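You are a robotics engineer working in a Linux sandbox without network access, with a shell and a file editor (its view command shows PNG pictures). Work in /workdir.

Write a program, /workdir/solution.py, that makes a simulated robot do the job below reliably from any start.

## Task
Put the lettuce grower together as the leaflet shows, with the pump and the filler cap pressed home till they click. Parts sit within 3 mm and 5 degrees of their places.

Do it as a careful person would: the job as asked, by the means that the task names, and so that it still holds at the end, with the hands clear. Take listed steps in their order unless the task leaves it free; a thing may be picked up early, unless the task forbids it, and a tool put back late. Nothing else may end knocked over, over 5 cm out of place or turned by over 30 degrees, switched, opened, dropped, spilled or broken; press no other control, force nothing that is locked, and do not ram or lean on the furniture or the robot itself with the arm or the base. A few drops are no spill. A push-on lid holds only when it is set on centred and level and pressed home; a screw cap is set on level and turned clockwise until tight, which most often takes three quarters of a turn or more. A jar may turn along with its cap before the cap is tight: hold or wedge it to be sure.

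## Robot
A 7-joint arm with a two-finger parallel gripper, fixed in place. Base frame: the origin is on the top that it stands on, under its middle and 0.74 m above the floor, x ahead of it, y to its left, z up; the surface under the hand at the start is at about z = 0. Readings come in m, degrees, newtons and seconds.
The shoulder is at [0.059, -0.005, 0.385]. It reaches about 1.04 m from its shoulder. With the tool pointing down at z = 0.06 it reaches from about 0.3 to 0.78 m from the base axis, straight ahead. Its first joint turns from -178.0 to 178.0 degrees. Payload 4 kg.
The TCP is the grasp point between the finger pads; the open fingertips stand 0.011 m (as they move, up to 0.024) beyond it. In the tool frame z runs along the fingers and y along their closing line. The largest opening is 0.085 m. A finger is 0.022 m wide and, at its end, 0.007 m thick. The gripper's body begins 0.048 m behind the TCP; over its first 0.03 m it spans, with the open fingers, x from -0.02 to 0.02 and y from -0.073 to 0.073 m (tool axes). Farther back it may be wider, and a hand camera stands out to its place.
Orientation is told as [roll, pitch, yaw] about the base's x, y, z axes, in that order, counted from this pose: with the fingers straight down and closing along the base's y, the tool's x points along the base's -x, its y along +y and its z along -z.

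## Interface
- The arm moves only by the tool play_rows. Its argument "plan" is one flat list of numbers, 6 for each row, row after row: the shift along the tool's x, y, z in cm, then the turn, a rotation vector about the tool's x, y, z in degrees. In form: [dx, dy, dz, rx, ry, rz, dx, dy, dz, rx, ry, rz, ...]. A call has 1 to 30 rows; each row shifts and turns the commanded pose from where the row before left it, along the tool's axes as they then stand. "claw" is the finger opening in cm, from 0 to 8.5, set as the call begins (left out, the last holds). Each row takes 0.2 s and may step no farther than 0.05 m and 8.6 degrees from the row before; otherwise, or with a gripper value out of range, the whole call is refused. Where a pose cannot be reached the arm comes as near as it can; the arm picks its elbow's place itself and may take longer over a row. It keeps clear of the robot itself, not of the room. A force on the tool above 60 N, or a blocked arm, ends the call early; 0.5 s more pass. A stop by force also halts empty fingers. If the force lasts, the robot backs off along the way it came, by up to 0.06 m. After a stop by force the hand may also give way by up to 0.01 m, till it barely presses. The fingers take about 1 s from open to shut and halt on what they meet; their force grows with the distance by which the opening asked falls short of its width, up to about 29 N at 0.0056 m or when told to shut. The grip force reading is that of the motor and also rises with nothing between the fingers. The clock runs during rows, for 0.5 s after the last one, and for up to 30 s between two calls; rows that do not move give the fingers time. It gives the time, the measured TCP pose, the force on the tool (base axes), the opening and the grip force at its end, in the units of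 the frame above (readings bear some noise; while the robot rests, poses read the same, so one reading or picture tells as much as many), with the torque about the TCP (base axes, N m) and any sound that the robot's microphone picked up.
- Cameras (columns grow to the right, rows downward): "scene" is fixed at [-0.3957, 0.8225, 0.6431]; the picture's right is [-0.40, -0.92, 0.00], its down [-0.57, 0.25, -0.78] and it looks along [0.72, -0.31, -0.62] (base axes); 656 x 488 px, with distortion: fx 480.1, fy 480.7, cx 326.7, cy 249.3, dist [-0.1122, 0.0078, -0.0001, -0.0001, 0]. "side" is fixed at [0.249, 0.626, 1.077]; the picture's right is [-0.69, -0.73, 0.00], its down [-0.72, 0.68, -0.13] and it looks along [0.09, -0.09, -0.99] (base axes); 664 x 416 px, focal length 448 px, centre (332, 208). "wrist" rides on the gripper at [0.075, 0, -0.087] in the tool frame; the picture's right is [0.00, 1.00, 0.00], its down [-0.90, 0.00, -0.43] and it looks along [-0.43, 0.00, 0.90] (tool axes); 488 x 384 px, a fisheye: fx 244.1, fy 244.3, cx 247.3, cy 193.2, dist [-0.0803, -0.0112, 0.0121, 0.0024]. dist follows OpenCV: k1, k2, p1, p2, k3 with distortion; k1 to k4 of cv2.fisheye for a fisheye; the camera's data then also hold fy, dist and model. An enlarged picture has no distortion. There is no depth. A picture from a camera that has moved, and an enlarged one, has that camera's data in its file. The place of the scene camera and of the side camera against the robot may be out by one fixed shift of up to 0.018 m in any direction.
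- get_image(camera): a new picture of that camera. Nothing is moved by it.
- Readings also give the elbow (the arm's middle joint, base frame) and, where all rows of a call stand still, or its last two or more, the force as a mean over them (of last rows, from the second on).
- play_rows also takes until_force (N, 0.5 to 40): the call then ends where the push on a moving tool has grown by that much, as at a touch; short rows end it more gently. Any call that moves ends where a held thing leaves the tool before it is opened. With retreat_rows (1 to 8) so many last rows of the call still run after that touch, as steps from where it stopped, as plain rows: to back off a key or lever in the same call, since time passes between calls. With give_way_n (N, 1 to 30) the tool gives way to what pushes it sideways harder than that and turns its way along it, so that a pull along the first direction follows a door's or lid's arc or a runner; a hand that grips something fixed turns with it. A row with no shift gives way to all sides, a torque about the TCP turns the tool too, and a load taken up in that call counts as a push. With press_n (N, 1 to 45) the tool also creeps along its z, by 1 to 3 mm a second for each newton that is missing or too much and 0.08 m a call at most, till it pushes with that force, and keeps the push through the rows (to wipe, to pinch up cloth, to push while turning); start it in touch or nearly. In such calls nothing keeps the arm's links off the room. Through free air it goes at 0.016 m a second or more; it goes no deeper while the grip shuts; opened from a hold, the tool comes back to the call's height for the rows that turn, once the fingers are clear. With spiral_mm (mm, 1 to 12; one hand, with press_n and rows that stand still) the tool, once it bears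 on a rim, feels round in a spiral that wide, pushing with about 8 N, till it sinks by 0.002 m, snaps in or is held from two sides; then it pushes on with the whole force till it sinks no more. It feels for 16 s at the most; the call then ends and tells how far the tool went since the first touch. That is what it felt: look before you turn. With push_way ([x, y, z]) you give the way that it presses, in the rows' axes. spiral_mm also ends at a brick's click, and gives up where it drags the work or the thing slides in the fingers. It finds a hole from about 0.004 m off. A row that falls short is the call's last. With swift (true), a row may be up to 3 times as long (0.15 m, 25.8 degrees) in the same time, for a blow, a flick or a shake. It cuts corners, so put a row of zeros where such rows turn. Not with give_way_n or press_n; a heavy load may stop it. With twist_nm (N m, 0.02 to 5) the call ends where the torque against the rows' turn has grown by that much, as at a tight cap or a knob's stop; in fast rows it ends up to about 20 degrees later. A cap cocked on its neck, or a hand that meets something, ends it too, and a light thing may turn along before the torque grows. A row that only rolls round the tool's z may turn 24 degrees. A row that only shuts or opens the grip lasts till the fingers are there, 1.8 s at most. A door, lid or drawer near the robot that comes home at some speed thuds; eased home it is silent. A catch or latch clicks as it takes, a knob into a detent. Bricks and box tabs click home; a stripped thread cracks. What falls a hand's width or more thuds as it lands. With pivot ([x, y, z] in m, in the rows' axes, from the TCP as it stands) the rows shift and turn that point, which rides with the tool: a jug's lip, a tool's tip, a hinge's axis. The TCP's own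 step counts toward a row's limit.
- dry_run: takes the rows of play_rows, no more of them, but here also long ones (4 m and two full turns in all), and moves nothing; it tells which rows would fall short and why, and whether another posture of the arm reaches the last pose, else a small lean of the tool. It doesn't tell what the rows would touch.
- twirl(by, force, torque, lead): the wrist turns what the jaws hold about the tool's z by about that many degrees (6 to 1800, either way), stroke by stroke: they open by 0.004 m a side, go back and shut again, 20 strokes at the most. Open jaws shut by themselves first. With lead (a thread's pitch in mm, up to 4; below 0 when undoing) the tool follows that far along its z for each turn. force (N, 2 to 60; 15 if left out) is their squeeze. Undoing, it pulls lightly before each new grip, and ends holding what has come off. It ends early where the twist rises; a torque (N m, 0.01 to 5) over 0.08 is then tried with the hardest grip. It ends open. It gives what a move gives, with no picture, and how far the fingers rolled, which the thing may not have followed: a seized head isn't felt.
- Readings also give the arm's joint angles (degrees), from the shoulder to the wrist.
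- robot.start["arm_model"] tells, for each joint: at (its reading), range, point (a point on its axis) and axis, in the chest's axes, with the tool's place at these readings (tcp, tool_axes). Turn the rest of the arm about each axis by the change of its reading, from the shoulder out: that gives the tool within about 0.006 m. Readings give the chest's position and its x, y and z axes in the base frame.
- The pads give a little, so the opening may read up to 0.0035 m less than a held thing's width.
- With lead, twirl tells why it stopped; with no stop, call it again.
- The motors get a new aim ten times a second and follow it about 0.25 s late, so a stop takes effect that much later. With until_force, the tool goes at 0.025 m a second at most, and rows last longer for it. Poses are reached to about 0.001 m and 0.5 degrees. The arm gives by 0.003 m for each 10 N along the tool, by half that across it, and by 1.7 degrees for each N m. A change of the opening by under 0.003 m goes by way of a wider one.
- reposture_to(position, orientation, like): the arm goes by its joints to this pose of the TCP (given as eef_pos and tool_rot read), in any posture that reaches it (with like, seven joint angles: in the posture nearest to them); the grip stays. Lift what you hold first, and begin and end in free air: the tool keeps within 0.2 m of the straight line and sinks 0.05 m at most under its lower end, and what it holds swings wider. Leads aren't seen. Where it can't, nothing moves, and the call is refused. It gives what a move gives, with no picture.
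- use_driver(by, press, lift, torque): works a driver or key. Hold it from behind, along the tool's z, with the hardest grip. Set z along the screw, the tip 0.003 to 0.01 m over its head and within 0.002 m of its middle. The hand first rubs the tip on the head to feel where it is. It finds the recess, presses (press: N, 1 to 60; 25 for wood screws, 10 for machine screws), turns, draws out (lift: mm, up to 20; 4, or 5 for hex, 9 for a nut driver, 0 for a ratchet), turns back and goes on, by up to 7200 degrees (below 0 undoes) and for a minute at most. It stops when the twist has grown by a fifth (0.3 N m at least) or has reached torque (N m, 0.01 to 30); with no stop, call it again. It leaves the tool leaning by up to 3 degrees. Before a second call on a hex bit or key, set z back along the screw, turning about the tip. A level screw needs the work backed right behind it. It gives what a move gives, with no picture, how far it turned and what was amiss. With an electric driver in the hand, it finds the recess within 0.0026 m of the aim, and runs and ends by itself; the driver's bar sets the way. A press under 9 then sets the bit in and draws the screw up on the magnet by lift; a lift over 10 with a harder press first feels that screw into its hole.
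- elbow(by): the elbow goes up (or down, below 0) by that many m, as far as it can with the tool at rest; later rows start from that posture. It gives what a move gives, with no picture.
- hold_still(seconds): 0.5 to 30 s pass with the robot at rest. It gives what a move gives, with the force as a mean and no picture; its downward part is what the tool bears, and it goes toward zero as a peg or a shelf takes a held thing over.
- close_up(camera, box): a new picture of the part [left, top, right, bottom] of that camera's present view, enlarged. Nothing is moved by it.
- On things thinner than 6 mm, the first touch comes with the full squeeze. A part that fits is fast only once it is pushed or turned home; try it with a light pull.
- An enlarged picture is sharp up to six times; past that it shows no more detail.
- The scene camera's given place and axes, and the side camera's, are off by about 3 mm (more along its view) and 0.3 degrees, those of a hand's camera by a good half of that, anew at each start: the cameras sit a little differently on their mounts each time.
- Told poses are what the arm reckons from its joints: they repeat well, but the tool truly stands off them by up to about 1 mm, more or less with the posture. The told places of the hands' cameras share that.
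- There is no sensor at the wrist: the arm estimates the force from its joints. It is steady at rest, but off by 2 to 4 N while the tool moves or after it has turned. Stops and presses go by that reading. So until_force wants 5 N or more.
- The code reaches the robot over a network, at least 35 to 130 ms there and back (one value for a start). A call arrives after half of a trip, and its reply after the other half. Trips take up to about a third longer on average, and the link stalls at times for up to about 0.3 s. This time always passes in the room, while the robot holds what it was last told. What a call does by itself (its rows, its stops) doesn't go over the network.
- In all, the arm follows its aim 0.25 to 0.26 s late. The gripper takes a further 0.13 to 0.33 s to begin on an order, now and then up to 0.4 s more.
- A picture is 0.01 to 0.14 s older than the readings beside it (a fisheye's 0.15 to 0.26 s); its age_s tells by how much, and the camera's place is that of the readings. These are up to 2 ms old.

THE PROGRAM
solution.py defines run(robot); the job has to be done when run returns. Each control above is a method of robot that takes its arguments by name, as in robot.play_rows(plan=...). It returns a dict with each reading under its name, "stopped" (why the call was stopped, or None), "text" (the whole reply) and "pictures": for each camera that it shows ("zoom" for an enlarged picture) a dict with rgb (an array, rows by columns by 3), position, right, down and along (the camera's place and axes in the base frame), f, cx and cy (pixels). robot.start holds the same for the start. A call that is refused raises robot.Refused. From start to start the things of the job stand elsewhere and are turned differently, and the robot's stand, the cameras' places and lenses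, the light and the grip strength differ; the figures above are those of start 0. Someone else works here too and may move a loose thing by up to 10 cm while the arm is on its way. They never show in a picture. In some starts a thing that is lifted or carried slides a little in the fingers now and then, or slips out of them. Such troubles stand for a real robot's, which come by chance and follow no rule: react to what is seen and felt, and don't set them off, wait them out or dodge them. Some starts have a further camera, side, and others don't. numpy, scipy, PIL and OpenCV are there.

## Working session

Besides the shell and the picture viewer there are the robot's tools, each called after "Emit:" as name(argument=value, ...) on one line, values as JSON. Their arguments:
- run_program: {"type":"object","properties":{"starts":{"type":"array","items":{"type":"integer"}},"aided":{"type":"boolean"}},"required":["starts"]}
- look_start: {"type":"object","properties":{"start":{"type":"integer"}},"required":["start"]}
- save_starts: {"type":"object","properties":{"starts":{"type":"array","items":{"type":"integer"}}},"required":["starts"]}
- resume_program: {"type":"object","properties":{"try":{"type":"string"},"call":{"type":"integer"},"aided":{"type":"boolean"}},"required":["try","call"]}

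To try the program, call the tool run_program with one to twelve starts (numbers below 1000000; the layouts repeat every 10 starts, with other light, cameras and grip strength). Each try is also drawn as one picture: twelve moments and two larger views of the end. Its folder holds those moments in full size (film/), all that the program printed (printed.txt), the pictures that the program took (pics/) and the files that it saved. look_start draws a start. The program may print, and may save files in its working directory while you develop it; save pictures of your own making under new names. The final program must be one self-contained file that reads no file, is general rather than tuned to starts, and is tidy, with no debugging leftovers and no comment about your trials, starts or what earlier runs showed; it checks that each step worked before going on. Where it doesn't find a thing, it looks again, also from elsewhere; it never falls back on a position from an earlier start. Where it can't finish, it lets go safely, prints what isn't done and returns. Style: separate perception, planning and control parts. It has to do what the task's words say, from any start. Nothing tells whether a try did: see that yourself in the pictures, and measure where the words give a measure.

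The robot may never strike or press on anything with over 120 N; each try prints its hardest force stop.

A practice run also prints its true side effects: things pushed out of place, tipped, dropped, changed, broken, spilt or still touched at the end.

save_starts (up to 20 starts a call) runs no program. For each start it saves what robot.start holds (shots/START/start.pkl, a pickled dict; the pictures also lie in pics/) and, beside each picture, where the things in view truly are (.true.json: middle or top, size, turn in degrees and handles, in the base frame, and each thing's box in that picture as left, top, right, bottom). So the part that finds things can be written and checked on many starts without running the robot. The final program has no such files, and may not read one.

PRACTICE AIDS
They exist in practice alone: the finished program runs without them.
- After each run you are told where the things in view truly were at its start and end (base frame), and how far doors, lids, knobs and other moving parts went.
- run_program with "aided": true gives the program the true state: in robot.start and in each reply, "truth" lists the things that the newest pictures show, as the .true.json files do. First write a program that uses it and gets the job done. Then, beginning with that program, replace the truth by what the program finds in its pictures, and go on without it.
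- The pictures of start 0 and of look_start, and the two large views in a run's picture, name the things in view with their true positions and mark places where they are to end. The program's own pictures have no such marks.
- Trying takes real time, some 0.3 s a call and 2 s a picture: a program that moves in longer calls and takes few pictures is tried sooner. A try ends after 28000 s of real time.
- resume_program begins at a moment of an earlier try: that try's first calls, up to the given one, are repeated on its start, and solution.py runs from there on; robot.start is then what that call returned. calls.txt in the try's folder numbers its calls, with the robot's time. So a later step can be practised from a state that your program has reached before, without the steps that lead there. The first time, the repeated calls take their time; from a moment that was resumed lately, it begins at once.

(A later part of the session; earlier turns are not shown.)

View /workdir/v.png

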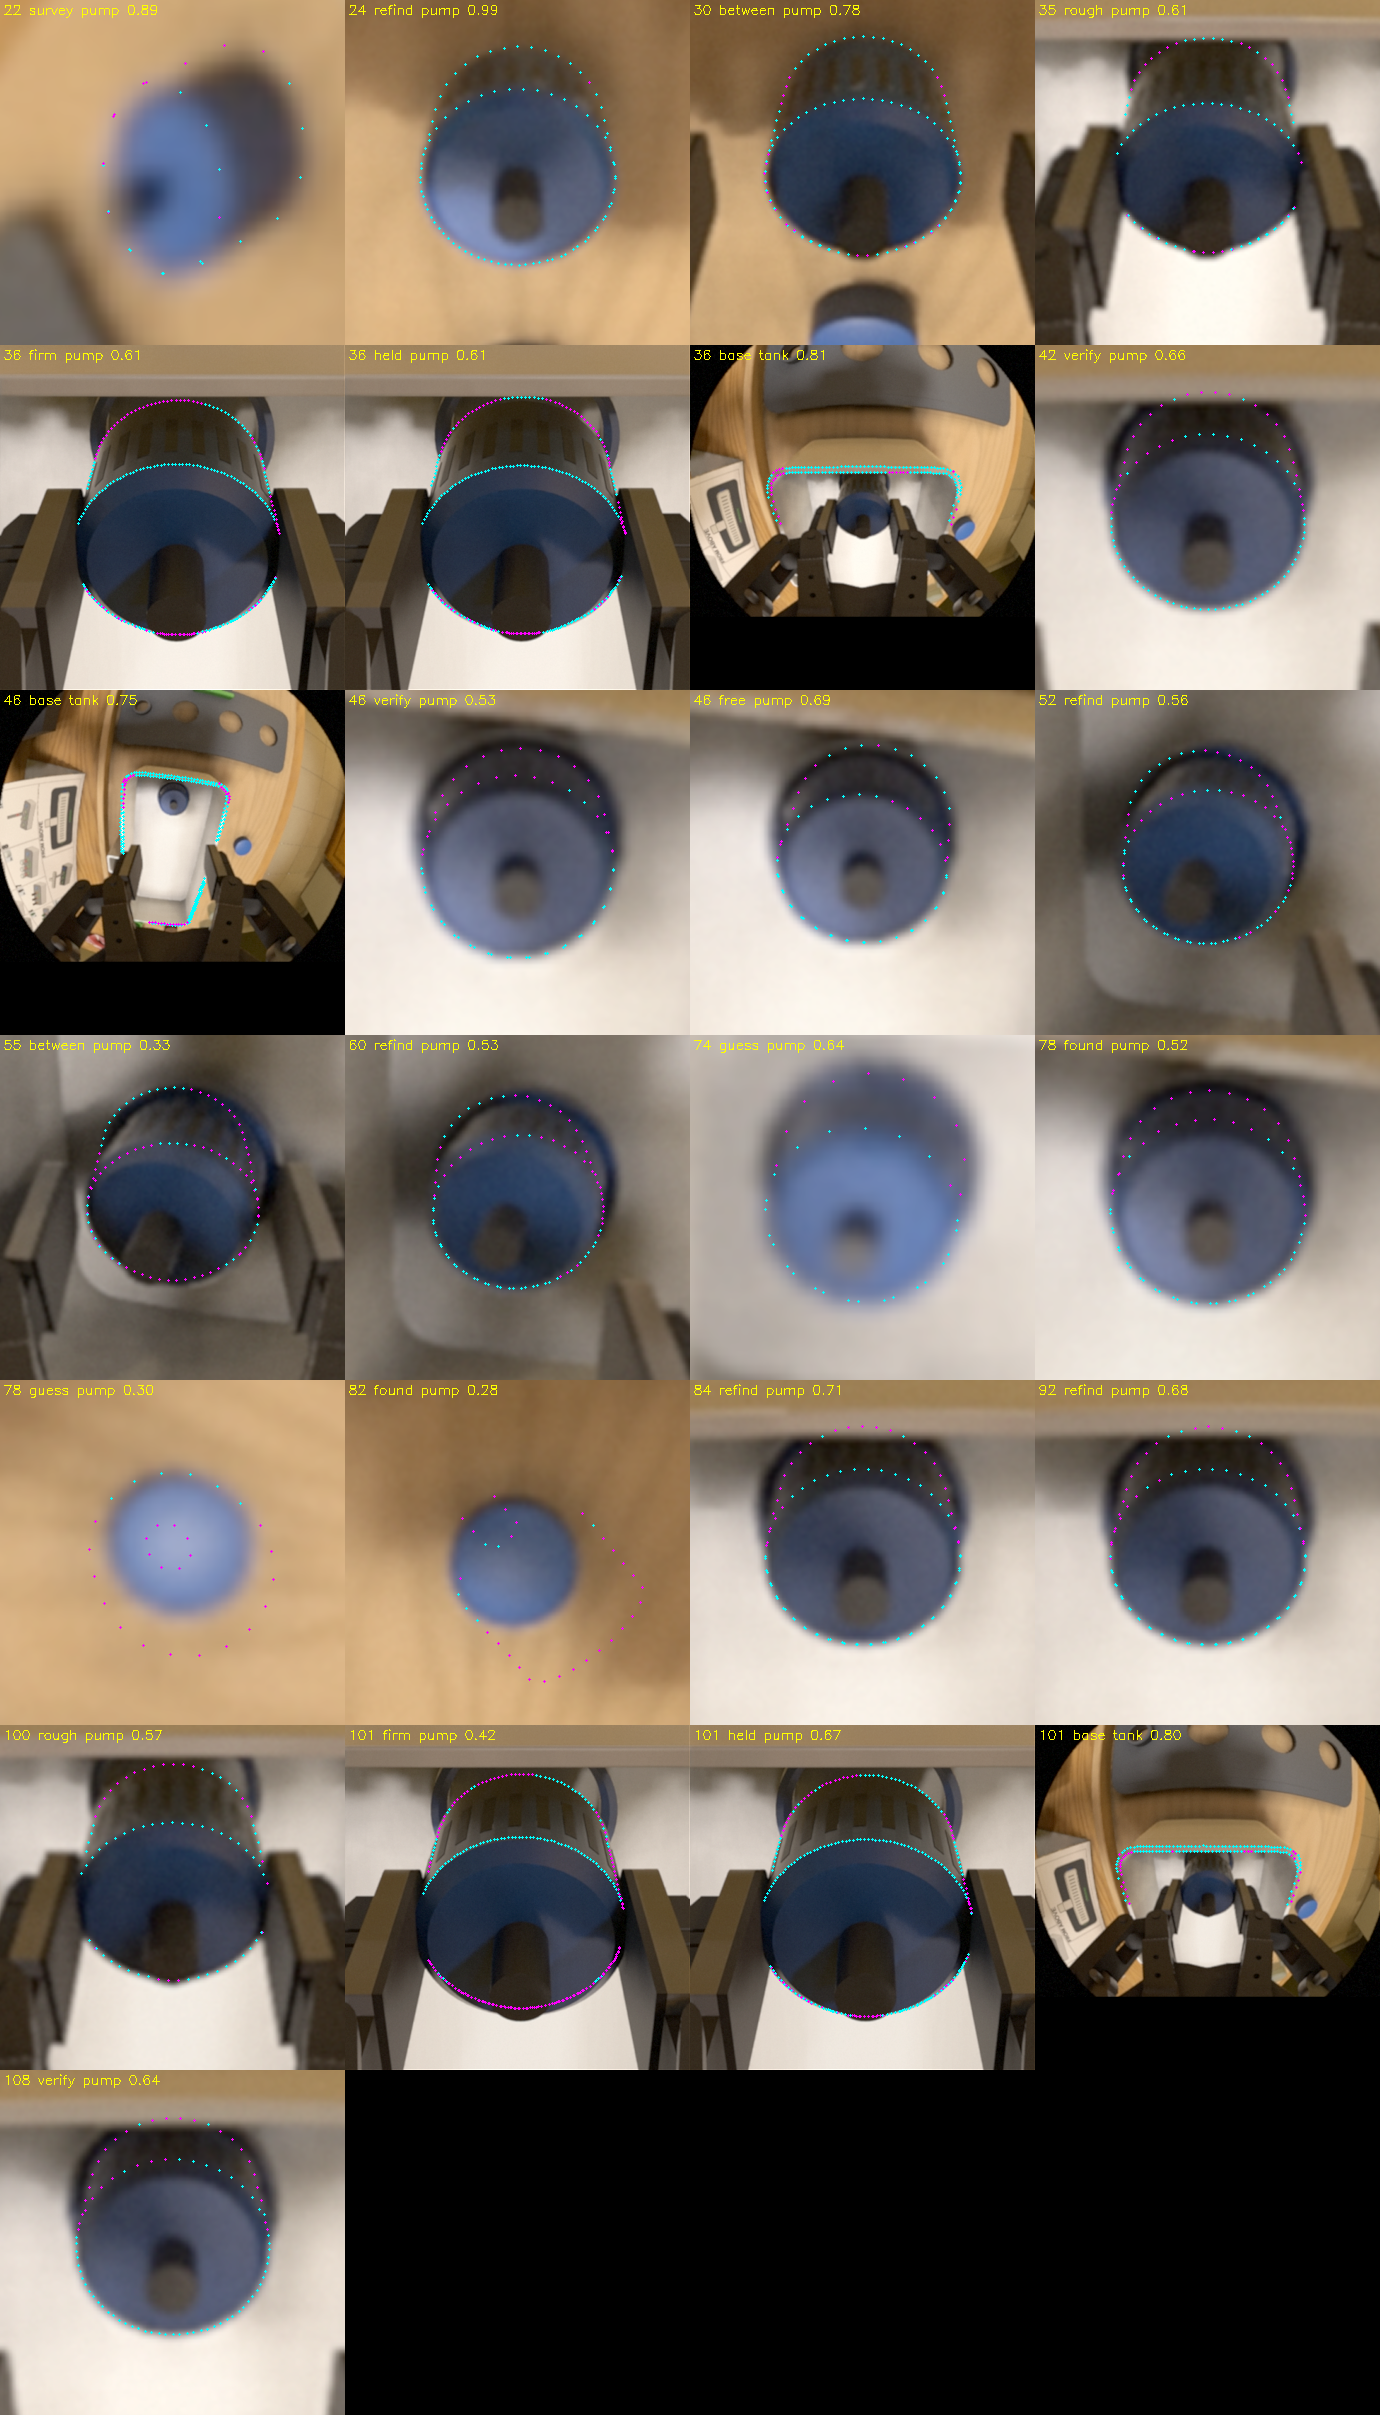

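```bash
cd /workdir; ls; wc -l src/*.py; grep -n "def is_seated" -A32 src/*.py; grep -n "def check_seat" -A60 src/*.py
```

```text
__pycache__
build.sh
dev
final_v1.py
final_v2.py
final_v3.py
final_v4.py
final_v5.py
m_scene.png
m_side.png
m_wrist.png
pics
runs
shots
solution.py
src
src_v1
src_v2
src_v3
src_v4
src_v5
start0
v.png
v1.png
v2.png
   385 src/a_kit.py
   586 src/b_perception.py
   662 src/c_planning.py
   807 src/d_control.py
  2440 total
src/b_perception.py:278:def is_seated(kind, seat, pose):
src/b_perception.py-279-    """Whether a fitted pose is at the seat, as nearly as the camera can tell."""
src/b_perception.py-280-    top = kind.size[2] * UP
src/b_perception.py-281-    shift = pose.apply(top) - seat.apply(top)
src/b_perception.py-282-    tilt = np.degrees(np.arccos(min(1.0, pose.R[:, 2] @ seat.R[:, 2])))
src/b_perception.py-283-    return np.hypot(*shift[:2]) < 4.5 and abs(shift[2]) < 3.3 and tilt < (3 if kind.period else 5)
src/b_perception.py-284-
src/b_perception.py-285-
src/b_perception.py-286-def locate_in_hand(kind, pose, views, wide):
src/b_perception.py-287-    """Finds a held part, which may have slid or turned between the pads."""
src/b_perception.py-288-    pads = views[0].tool @ Pose(p=(0, 0, fingertip(views[0].width) - 8))
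src/b_perception.py-289-    if wide:
src/b_perception.py-290-        far = 30 if kind.period else 12
src/b_perception.py-291-        twists = twist_grid((far, 2), 0, (far, 2), 0, (10, 2.5), 0)
src/b_perception.py-292-        score = sweep(kind.outlines[:5], pose, views, twists, pads, depth=1.5)
src/b_perception.py-293-        pose = pose.nudged(pads, twists[(score - 0.003 * np.linalg.norm(twists, axis=1)).argmax()])
src/b_perception.py-294-    return fit(kind.outlines, pose, views, play=(3, 1, 3, 0.5, 3, 0.5), frame=pads)
src/b_perception.py-295-
src/b_perception.py-296-
src/b_perception.py-297-def colour_map(view, colour):
src/b_perception.py-298-    """How well each pixel matches the colour of a kind of part, from 0 to 1."""
src/b_perception.py-299-    red, green, blue = np.moveaxis(np.log(view.rgb + 4), -1, 0)
src/b_perception.py-300-    u, v, light = green - red, blue - red, (red + green) / 2
src/b_perception.py-301-    wood = (np.abs(u + 0.27) < 0.15) & (v < -0.5) & (light > 3.5)
src/b_perception.py-302-    light = light - (np.median(light[wood]) if wood.any() else 4.8)
src/b_perception.py-303-    plain = ramp(v, -0.58, -0.42) * ramp(u, 0.18, 0.08) * ramp(v, 0.2, 0.08)
src/b_perception.py-304-    if colour == "blue":
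src/b_perception.py-305-        return ramp(v, -0.05, 0.2) * ramp(u - v, 0.1, -0.05)
src/b_perception.py-306-    if colour == "green":
src/b_perception.py-307-        return ramp(u, 0.0, 0.2) * ramp(u - v, 0.3, 0.6)
src/b_perception.py-308-    if colour == "brown":
src/b_perception.py-309-        return ramp(light, -0.3, -0.7) * ramp(u, -0.12, -0.25)
src/b_perception.py-310-    if colour == "grey":
src/d_control.py:393:    def check_seat(self, part, step, from_here=False):
src/d_control.py-394-        """Whether a part sits in its seat; if not, it counts as loose where it shows, or as lost."""
src/d_control.py-395-        kind, world = part.kind, self.world
src/d_control.py-396-        part.pose, part.step = world.seat_of(step), None
src/d_control.py-397-        if from_here:
src/d_control.py-398-            views = self.close_looks(part)
src/d_control.py-399-        else:
src/d_control.py-400-            views = self.look_round(kind, part.pose)
src/d_control.py-401-            if kind is not DECK:
src/d_control.py-402-                self.refind_tank(views)
src/d_control.py-403-        seat = as_it_settles(kind, world.seat_of(step))
src/d_control.py-404-        others = world.solids(part) if kind is POST else NO_BOXES
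src/d_control.py-405-        sighting = locate_in_seat(kind, seat, views, others)
src/d_control.py-406-        note("verify " + kind.name, sighting, views, kind.outlines, others, was=seat)
src/d_control.py-407-        if not from_here:
src/d_control.py-408-            free = locate_freely(kind, seat, views, others)
src/d_control.py-409-            note("free " + kind.name, free, views, kind.outlines, others, was=seat)
src/d_control.py-410-            sighting = free if free.support > sighting.support + 0.1 else sighting
src/d_control.py-411-        shows = (sighting.support > 0.42 and (from_here or sighting.firmness > 0.21)
src/d_control.py-412-                 and colour_share(kind, sighting.pose, views) > 0.3)
src/d_control.py-413-        if kind is DECK and kind.shift(seat, sighting.pose) < 12:     # it may have nudged the tank
src/d_control.py-414-            seat = Pose.level(*sighting.pose.p[:2], seat.p[2], sighting.pose.yaw)
src/d_control.py-415-        if shows and is_seated(kind, seat, sighting.pose):
src/d_control.py-416-            if kind is DECK:
src/d_control.py-417-                world.move_tank(seat @ step.seat.inverse())
src/d_control.py-418-            part.pose, part.step = sighting.pose if kind is POST else seat, step
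src/d_control.py-419-        elif from_here:
src/d_control.py-420-            return self.check_seat(part, step)
src/d_control.py-421-        elif shows:
src/d_control.py-422-            part.pose = sighting.pose
src/d_control.py-423-        else:
src/d_control.py-424-            world.lose(part)
src/d_control.py-425-        return part.step is step
src/d_control.py-426-
src/d_control.py-427-    def examine(self, kind, patch, pose):
src/d_control.py-428-        """Looks closely for a part near a pose; gives a sighting that bears it out, or None."""
src/d_control.py-429-        views, solids = self.look_round(kind, pose), STAND + self.world.solids()
src/d_control.py-430-        sighting = locate_post(pose, views, solids) if kind is POST else identify(kind, patch, views, solids)
src/d_control.py-431-        note("found " + kind.name, sighting, views, kind.outlines_at(sighting.pose), solids)
src/d_control.py-432-        if not plausible(kind, sighting, views, NO_BOXES, 0.4) or self.world.knows(kind, sighting.pose):
src/d_control.py-433-            return None
src/d_control.py-434-        if kind.mouth and not kind.has_heading(sighting.pose):
src/d_control.py-435-            zoom = self.eye.zoom(views[-1], sighting.pose.apply(kind.points))
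src/d_control.py-436-            sighting.pose = way_up(kind, sighting.pose, zoom)
src/d_control.py-437-        return sighting
src/d_control.py-438-
src/d_control.py-439-    def take_stock(self, views):
src/d_control.py-440-        """Sees whether the small parts near where one was lost have been pushed or knocked over."""
src/d_control.py-441-        world = self.world
src/d_control.py-442-        for part in [part for part in world.parts if not part.step and not part.kind.period]:
src/d_control.py-443-            if any(np.linalg.norm(part.pose.p - spot) < 130 for spot in world.trail):
src/d_control.py-444-                sighting = locate(part.kind, part.pose, views, span=14, others=world.solids(part))
src/d_control.py-445-                note("stock " + part.kind.name, sighting, views, part.kind.outlines_at(part.pose))
src/d_control.py-446-                if sighting.good(0.45):
src/d_control.py-447-                    part.pose = sighting.pose
src/d_control.py-448-                elif sighting.seen > 0.4:
src/d_control.py-449-                    world.parts.remove(part)
src/d_control.py-450-
src/d_control.py-451-    def hunt_post(self):
src/d_control.py-452-        """Looks for the post, from higher than it can stand, till pictures from all sides agree."""
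src/d_control.py-453-        world, views = self.world, []
```

```bash
cd /workdir; cat build.sh; ls runs | tail -40
```

```text
#!/bin/sh
# ./build.sh shim [exp] -> dev build; ./build.sh -> final (notes stripped)
cd /workdir
cat src/a_kit.py src/b_perception.py src/c_planning.py src/d_control.py > solution.py
if [ -z "$1" ]; then sed -i '/^ *note(/d' solution.py; fi
for f in "$@"; do cat dev/$f.py >> solution.py; done
python3 -m py_compile solution.py
057_start20117
057_start24121
057_start25122
057_start26123
057_start27124
057_start28125
057_start29126
057_start30127
057_start31128
057_start32129
057_start33130
057_start34132
058_start24121
058_start26123
058_start28125
058_start29126
058_start30127
059_start24121
060_start22
060_start24121
060_start28125
060_start69
060_start75
060_start9100
061_start35133
061_start36139
061_start37135
061_start38140
061_start39136
061_start40142
062_start37135
063_start37135
064_start20
064_start21
064_start22
064_start23
064_start24
064_start25
064_start26
064_start29
```

```bash
cd /workdir; sed -n 1,420p src/d_control.py
```

```text
# =============================================================================
# Control
# =============================================================================

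class Arm:
    """Moves the arm and the fingers, and keeps the robot's latest readings."""

    def __init__(self, robot):
        self.robot = robot
        self.kinematics = Kinematics(robot.start)
        self.reply = robot.start
        self.aim = self.tool
        self.clicked = False

    @property
    def tool(self):
        turn = Rotation.from_euler("xyz", self.reply["tool_rot"], degrees=True).as_matrix()
        return Pose(turn @ FINGERS_DOWN, 1000 * np.array(self.reply["eef_pos"]))

    @property
    def width(self):
        return 1000 * self.reply["width"]

    @property
    def joints(self):
        return np.array(self.reply["joint angles"])

    def play(self, rows, width=None, **options):
        """Plays rows; tells whether all of them ran."""
        if width is not None:
            options["claw"] = float(np.clip(width, 0, MAX_OPENING)) / 10
        for first in range(0, len(rows), 30):
            plan = [round(float(value), 5) for row in rows[first:first + 30] for value in row]
            self.reply = self.robot.play_rows(plan=plan, **options)
            self.clicked |= any(word in str(self.reply.get("heard")) for word in ("snap", "click"))
            if self.reply["stopped"]:
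                self.kinematics.berth += 12 * ("robot's body" in self.reply["stopped"])
                self.aim = self.tool
                return False
        return True

    def rows_to(self, goal, step):
        shift, turn = goal.p - self.aim.p, rotation_vector(self.aim.R.T @ goal.R)
        count = int(np.ceil(max(np.linalg.norm(shift) / step, np.linalg.norm(turn) / 8.4) - 1e-3))
        rows = [[*(shift @ self.aim.R @ rotation(turn * i / count) / (10 * count)), *(turn / count)]
                for i in range(count)]
        self.aim = goal
        return rows

    def follow(self, legs, step=45.0, **options):
        """Passes through the poses of each leg, with a short rest after each leg."""
        rows = []
        for leg in legs:
            moves = [row for pose in leg for row in self.rows_to(pose, step)]
            rows += moves + [[0] * 6] * bool(moves)
        return self.play(rows + [[0] * 6], **options)

    def settle(self, goal):
        """Brings the tool to a near pose as exactly as it can."""
        for _ in range(3):
            self.aim = self.tool
            distance, angle = self.aim.apart(goal)
            if distance < 0.35 and angle < 0.25:
                break
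            if not self.follow([[goal]], step=20):
                return False
        return True

    def feel_to(self, goal, force, step=2.0):
        """Creeps to a pose; tells whether it got there without meeting anything."""
        return self.play(self.rows_to(goal, step) + [[0] * 6], until_force=force)

    def feel_round(self):
        """Feels in a spiral for the hole whose rim the held part stands on."""
        self.play([[0] * 6] * 3, press_n=9, spiral_mm=4, push_way=(-self.aim.R[2]).tolist())
        self.aim = self.tool

    def rest(self):
        self.play([[0] * 6])

    def set_fingers(self, width):
        self.play([[0] * 6], width)

    def reposture(self, goal, joints):
        """Goes to a pose by the joints; tells whether the robot found a way."""
        angles = Rotation.from_matrix(goal.R @ FINGERS_DOWN).as_euler("xyz", degrees=True)
        try:
            self.reply = self.robot.reposture_to(position=(goal.p / 1000).tolist(),
                                                 orientation=angles.tolist(), like=joints.tolist())
        except self.robot.Refused:
            return False
        self.rest()
        self.aim = self.tool
        return True


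class Eye:
    """Takes pictures with the wrist camera."""

    def __init__(self, arm):
        self.arm = arm
        self.mount = np.zeros(6)

    def view_of(self, picture):
        return View(picture, self.arm.tool, self.arm.width, self.mount)

    def look(self):
        return self.view_of(self.arm.robot.get_image(camera="wrist")["pictures"]["wrist"])

    def zoom(self, view, points):
        """An enlarged picture of the points and what lies round them."""
        pixels, size = view.project(points), np.array(view.rgb.shape[1::-1])
        half = np.clip(0.6 * np.ptp(pixels, axis=0).max() + 8, 40, 150)
        centre = np.clip((pixels.min(0) + pixels.max(0)) / 2, half, size - half)
        box = [int(value) for value in (*(centre - half), *(centre + half))]
        return self.view_of(self.arm.robot.close_up(camera="wrist", box=box)["pictures"]["zoom"])


class Pilot:
    """Takes the hand, and what it holds, safely from place to place."""

    def __init__(self, arm, world):
        self.arm, self.world = arm, world

    def body(self):
        if self.world.held:
            return laden_hand(self.world.held.kind, self.world.in_hand, self.arm.width)
        return hand_boxes(self.arm.width)

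    def has_lost_hold(self):
        return bool(self.world.held) and self.arm.width < 4

    def check_hold(self):
        if self.has_lost_hold():
            raise Mishap(f"the {self.world.held.kind.name} has left the fingers")

    def follow(self, legs, **options):
        arrived = self.arm.follow(legs, step=30 if self.world.held else 45, **options)
        self.check_hold()
        if not arrived or self.arm.tool.apart(legs[-1][-1])[0] > 12:
            self.arm.aim = self.arm.tool
            raise Mishap(f"the arm stopped short: {self.arm.reply['stopped']}")

    def lift_to(self, z):
        self.follow([[self.arm.tool.at_height(z)]])

    def rise(self):
        arm = self.arm
        if arm.aim.p[2] < CRUISE_HEIGHT - 5:
            self.follow(plan_rise(arm.kinematics, arm.joints, arm.aim, self.body(),
                                  self.world.obstacles()))

    def shun_mast(self):
        arm = self.arm
        trip = arm.kinematics.leeway(arm.joints) < 0 and plan_swing(
            arm.kinematics, arm.joints, arm.aim, self.body(), self.world.obstacles())
        if trip:
            self.take(trip)

    def fly_to(self, goal, joints, splits=2):
        """Goes by the joints, high over everything, to a pose at cruising height or above."""
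        arm = self.arm
        self.rise()
        if not arm.reposture(goal, joints):
            halfway = (arm.joints + joints) / 2
            stop = arm.kinematics.forward(halfway)[0]
            stop = stop.at_height(max(stop.p[2], CRUISE_HEIGHT))
            if not splits:
                raise Mishap("the arm finds no way to change its posture")
            self.fly_to(stop, halfway, splits - 1)
            self.fly_to(goal, joints, splits - 1)
        self.check_hold()

    def plan_trip(self, goal):
        arm = self.arm
        return next(trips(arm.kinematics, arm.joints, arm.aim, goal, self.body(),
                          self.world.obstacles()), None)

    def take(self, trip, **options):
        """Makes a trip; the part of its last descent that is among the things goes by feel."""
        if trip.station:
            self.fly_to(trip.station, trip.station_joints)
        *legs, (goal,) = trip.legs
        depth = min(CROSSING_HEIGHT - self.body().at(goal).lowest(), legs[-1][-1].p[2] - goal.p[2])
        if depth < 8:
            return self.follow(trip.legs, **options)
        self.follow([*legs, [goal.moved(depth * UP)]], **options)
        if not self.arm.feel_to(goal, force=12, step=5):
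            self.lift_to(goal.p[2] + depth + 20)
            raise Blocked("something is in the way")
        self.arm.rest()

    def travel(self, goal):
        trip = self.plan_trip(goal)
        if trip is None:
            raise Mishap("there is no clear path")
        self.take(trip)


class Scout:
    """Takes the camera about and keeps what is known of the world up to date."""

    def __init__(self, arm, pilot, world):
        self.arm, self.pilot, self.world = arm, pilot, world
        self.eye = Eye(arm)

    def look_at(self, target, turns, height=CRUISE_HEIGHT):
        """A picture of a spot from the first of the hand's turns at which it can get near."""
        for pull, turn in itertools.product((0, 60, 120, 200), turns):
            goal = viewpoint(target, azimuth(target) + turn, height)
            reach = np.clip(radius(goal.p), 250 + pull, 700 - pull)
            trip = self.pilot.plan_trip(Pose(goal.R, polar(azimuth(goal.p), reach, height)))
            if trip:
                self.pilot.take(trip)
                break
        view = self.eye.look()
        view.blockers += self.world.load(view.tool)
        return view

    def look_round(self, kind, pose):
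        """Close pictures of a part from two sides."""
        middle = pose.apply(kind.middle)
        clearance = max(85, 0.9 * kind.size[0], 0.6 * kind.size[2])
        height = max(190, pose.apply(kind.points)[:, 2].max() + clearance)
        return [self.look_at(middle, turns, height) for turns in ((-60, -90, -30), (-180, -150, -210))]

    def tour(self, spots, height=CRUISE_HEIGHT):
        """Pictures of spots from high up."""
        return [self.look_at(spot, (-150, -90), height) for spot in sorted(spots, key=azimuth)]

    def find_tank(self):
        """Looks about, farther and farther from where the hand is, till the tank shows."""
        ahead = azimuth(self.arm.tool.p)
        angles = sorted(range(-120, 121, 40), key=lambda angle: abs(wrap(angle - ahead)))
        for angle in (None, *angles):
            view = self.eye.look() if angle is None else self.look_at(polar(angle, 480, 0), (-90, 0), 430)
            found = search(TANK, [view], Area(Pose(p=view.camera.p), 520, 520))
            if found and found[0].good(0.45):
                overhead = self.look_at(found[0].pose.p, (-150, -90))
                sighting = locate_tank(found[0].pose, [overhead])
                note("overhead tank", sighting, [overhead], TANK.outlines)
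                if sighting.good(0.3):
                    self.world.tank = self.world.first_tank = sighting.pose
                    return
        raise Mishap("the tank is nowhere to be seen")

    def calibrate(self):
        """Learns how the camera sits on the hand by seeing the tank from several sides."""
        centre = self.world.tank.apply(TANK.size[2] * UP)
        views = [self.look_at(centre, [turn], 215) for turn in (-290, -210, -130, -50)]
        sighting = Sighting(self.world.tank)
        for reaches in ((12, 9), (9, 6), (6, 4), (4, 2.5), (2.5, 1.5, 1.5)):
            sighting = fit(TANK.outlines, sighting.pose, views, reaches=reaches, mount_play=MOUNT_PLAY)
            self.eye.mount += sighting.mount        # the views share it, so the next pass uses it
        note("calibrate", replace(sighting, mount=0 * sighting.mount), views, TANK.outlines)
        if not sighting.good(0.5) or locate_tank(sighting.pose, views).pose.apart(sighting.pose)[1] > 90:
            self.eye.mount[:] = 0
            raise Mishap("the tank does not show as it did from afar")
        self.world.tank = self.world.first_tank = sighting.pose

    def recognise(self, views):
        """Lists the parts that stand on the board."""
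        world = self.world
        world.parts = []
        for kind in (DECK, HOOD, CAP, PUMP, BASKET, POD, DOME, POST):
            found = [sighting for sighting in search(kind, views, world.board(margin=40), others=STAND)
                     if plausible(kind, sighting, views, world.obstacles(), 0.25)]
            for sighting in found[:KIT[kind]]:
                note("survey " + kind.name, sighting, views, kind.outlines)
                world.parts.append(Part(kind, sighting.pose))

    def survey(self):
        """Finds the tank and the parts, roughly at first and again once the camera is known."""
        self.find_tank()
        views = self.tour(self.world.on_board(BOARD_SIGHTS))
        self.recognise(views)
        self.calibrate()
        self.recognise(views)
        self.world.surveyed = True

    def close_looks(self, part):
        """A picture from here; for the standing post also one from the side and two of its top."""
        views = [self.eye.look()]
        if part.kind is POST and POST.stands(part.pose):
            here, top = self.arm.aim, part.pose.apply(circle(18, POST.size[2]))
            views.append(self.eye.zoom(views[0], top))
            self.pilot.follow([[sidestep(here, 85)]])
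            views.append(self.eye.look())
            views.append(self.eye.zoom(views[2], top))
            self.pilot.follow([[here]])
        return views

    def refind(self, part):
        """Updates a loose part's pose from close by; tells how far it was off."""
        kind, others, views = part.kind, self.world.solids(part), self.close_looks(part)
        if is_hidden(kind, part.pose, views[0], others):
            return 0.0
        sighting = locate(kind, part.pose, views, others=others)
        note("refind " + kind.name, sighting, views, kind.outlines_at(part.pose))
        if not plausible(kind, sighting, views, NO_BOXES, 0.38):
            area = Area(Pose(p=part.pose.p), 160, 160)
            found = [s for s in search(kind, views, area, others=others)
                     if plausible(kind, s, views, others, 0.6) and part.pose.tilt < 1]
            if not found:
                raise Mishap(f"the {kind.name} is not where it was")
            sighting = min(found, key=lambda s: s.pose.apart(part.pose)[0])
            note("moved " + kind.name, sighting, views, kind.outlines)
        before, part.pose = part.pose, sighting.pose
        return kind.shift(before, part.pose)

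    def between_fingers(self, part):
        """Whether the part is still where the fingers are about to close."""
        kind, views, others = part.kind, [self.eye.look()], self.world.solids(part)
        if is_hidden(kind, part.pose, views[0], others):
            return True
        if kind is POST:
            sighting = fit(POST.outlines, part.pose, views, play=(0, 1, 0, 0, 0, 0))
            note("between post", sighting, views, POST.outlines)
            return sighting.good(0.5)
        sighting = locate(kind, part.pose, views, others=others)
        note("between " + kind.name, sighting, views, kind.outlines_at(part.pose))
        if not sighting.good(0.38) or kind.shift(sighting.pose, part.pose) > 3.5:
            return False
        if views[0].tool.tilt > 150:
            part.pose = sighting.pose
        return True

    def refind_tank(self, views=(), least=0.0):
        """Updates the tank's pose from its rim or, once that is covered, from the deck.

        A poor view is trusted only with a shift of more than least; a blocked one changes nothing.
        """
        world = self.world
        deck = next(iter(world.fitted(DECK)), None)
        kind, pose = (DECK, deck.pose) if deck else (TANK, world.tank)
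        others = NO_BOXES
        for part in world.fitted():
            if part is not deck:
                others += part.kind.solid.at(part.pose)
        if views:
            others += world.load(views[0].tool)
        outlines = DECK.outlines if deck else TANK.outlines[:3]
        sighting = fit(outlines, pose, views, play=(2, 2, 0, 0, 0, 1), others=others)
        note("base " + kind.name, sighting, views, outlines, others)
        if views and sighting.seen < 0.15:
            return
        if not sighting.good(0.45):
            beside = pose.apply((0, -130 if world.held else 0, kind.size[2]))
            views = [self.look_at(beside, turns) for turns in ((-60, -90), (-150, -180))]
            found = [locate(kind, pose, views), *search(kind, views, Area(pose, 260, 200), pose.p[2])]
            sighting = max((s for s in found if s.pose.apart(pose)[1] < 90), key=lambda s: s.support)
            note("moved base " + kind.name, sighting, views, outlines)
            if not sighting.good(0.3):
                raise Mishap("the tank is not where it was")
        elif kind.shift(sighting.pose, pose) < least:
            return
        world.move_tank(sighting.pose @ pose.inverse() @ world.tank)

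    def refind_socket(self, view):
        """Corrects the tank's pose by the post's socket, since the deck has play on the tank."""
        world = self.world
        rim = world.tank.apply(SOCKET.points)
        zoom = self.eye.zoom(view, rim)
        sighting = fit([SOCKET], world.tank, [zoom], (3, 3, 0, 0, 0, 0), Pose(p=rim.mean(0)),
                       world.load(view.tool), reaches=(2.5, 1.5, 1, 1))
        note("socket tank", sighting, [zoom], [SOCKET], world.load(view.tool), was=world.tank)
        if sighting.good(0.5):
            world.move_tank(sighting.pose)

    def check_in_hand(self, view):
        """Updates the held part's pose in the fingers."""
        kind = self.world.held.kind
        pose = view.tool @ self.world.in_hand
        rough = locate_in_hand(kind, pose, [view], wide=True)
        note("rough " + kind.name, rough, [view], kind.outlines, was=pose)
        if kind in (DECK, HOOD):
            views = [view]
        elif kind is POST:
            views = [self.eye.zoom(view, rough.pose.apply(oblong(25, 25, 1, 0))), view]
        else:
            views = [self.eye.zoom(view, rough.pose.apply(kind.outlines[-1].points))]
        pads = Pose.level(*view.tool.p, view.tool.yaw)
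        firm = fit(kind.outlines, pose, views, play=(3 * (kind is POST), 1, 0, 0.3, 0, 0.3), frame=pads)
        note("firm " + kind.name, firm, views, kind.outlines, was=pose)
        slid = max((locate_in_hand(kind, start, views, wide=False) for start in (pose, rough.pose)),
                   key=lambda sighting: sighting.weight)
        note("held " + kind.name, slid, views, kind.outlines, was=pose)
        sighting = slid if kind in (DECK, HOOD) or slid.support > firm.support + 0.12 else firm
        if sighting.support > 0.4:
            self.world.in_hand = view.tool.inverse() @ sighting.pose

    def check_seat(self, part, step, from_here=False):
        """Whether a part sits in its seat; if not, it counts as loose where it shows, or as lost."""
        kind, world = part.kind, self.world
        part.pose, part.step = world.seat_of(step), None
        if from_here:
            views = self.close_looks(part)
        else:
            views = self.look_round(kind, part.pose)
            if kind is not DECK:
                self.refind_tank(views)
        seat = as_it_settles(kind, world.seat_of(step))
        others = world.solids(part) if kind is POST else NO_BOXES
        sighting = locate_in_seat(kind, seat, views, others)
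        note("verify " + kind.name, sighting, views, kind.outlines, others, was=seat)
        if not from_here:
            free = locate_freely(kind, seat, views, others)
            note("free " + kind.name, free, views, kind.outlines, others, was=seat)
            sighting = free if free.support > sighting.support + 0.1 else sighting
        shows = (sighting.support > 0.42 and (from_here or sighting.firmness > 0.21)
                 and colour_share(kind, sighting.pose, views) > 0.3)
        if kind is DECK and kind.shift(seat, sighting.pose) < 12:     # it may have nudged the tank
            seat = Pose.level(*sighting.pose.p[:2], seat.p[2], sighting.pose.yaw)
        if shows and is_seated(kind, seat, sighting.pose):
            if kind is DECK:
                world.move_tank(seat @ step.seat.inverse())
            part.pose, part.step = sighting.pose if kind is POST else seat, step
        elif from_here:
            return self.check_seat(part, step)
```

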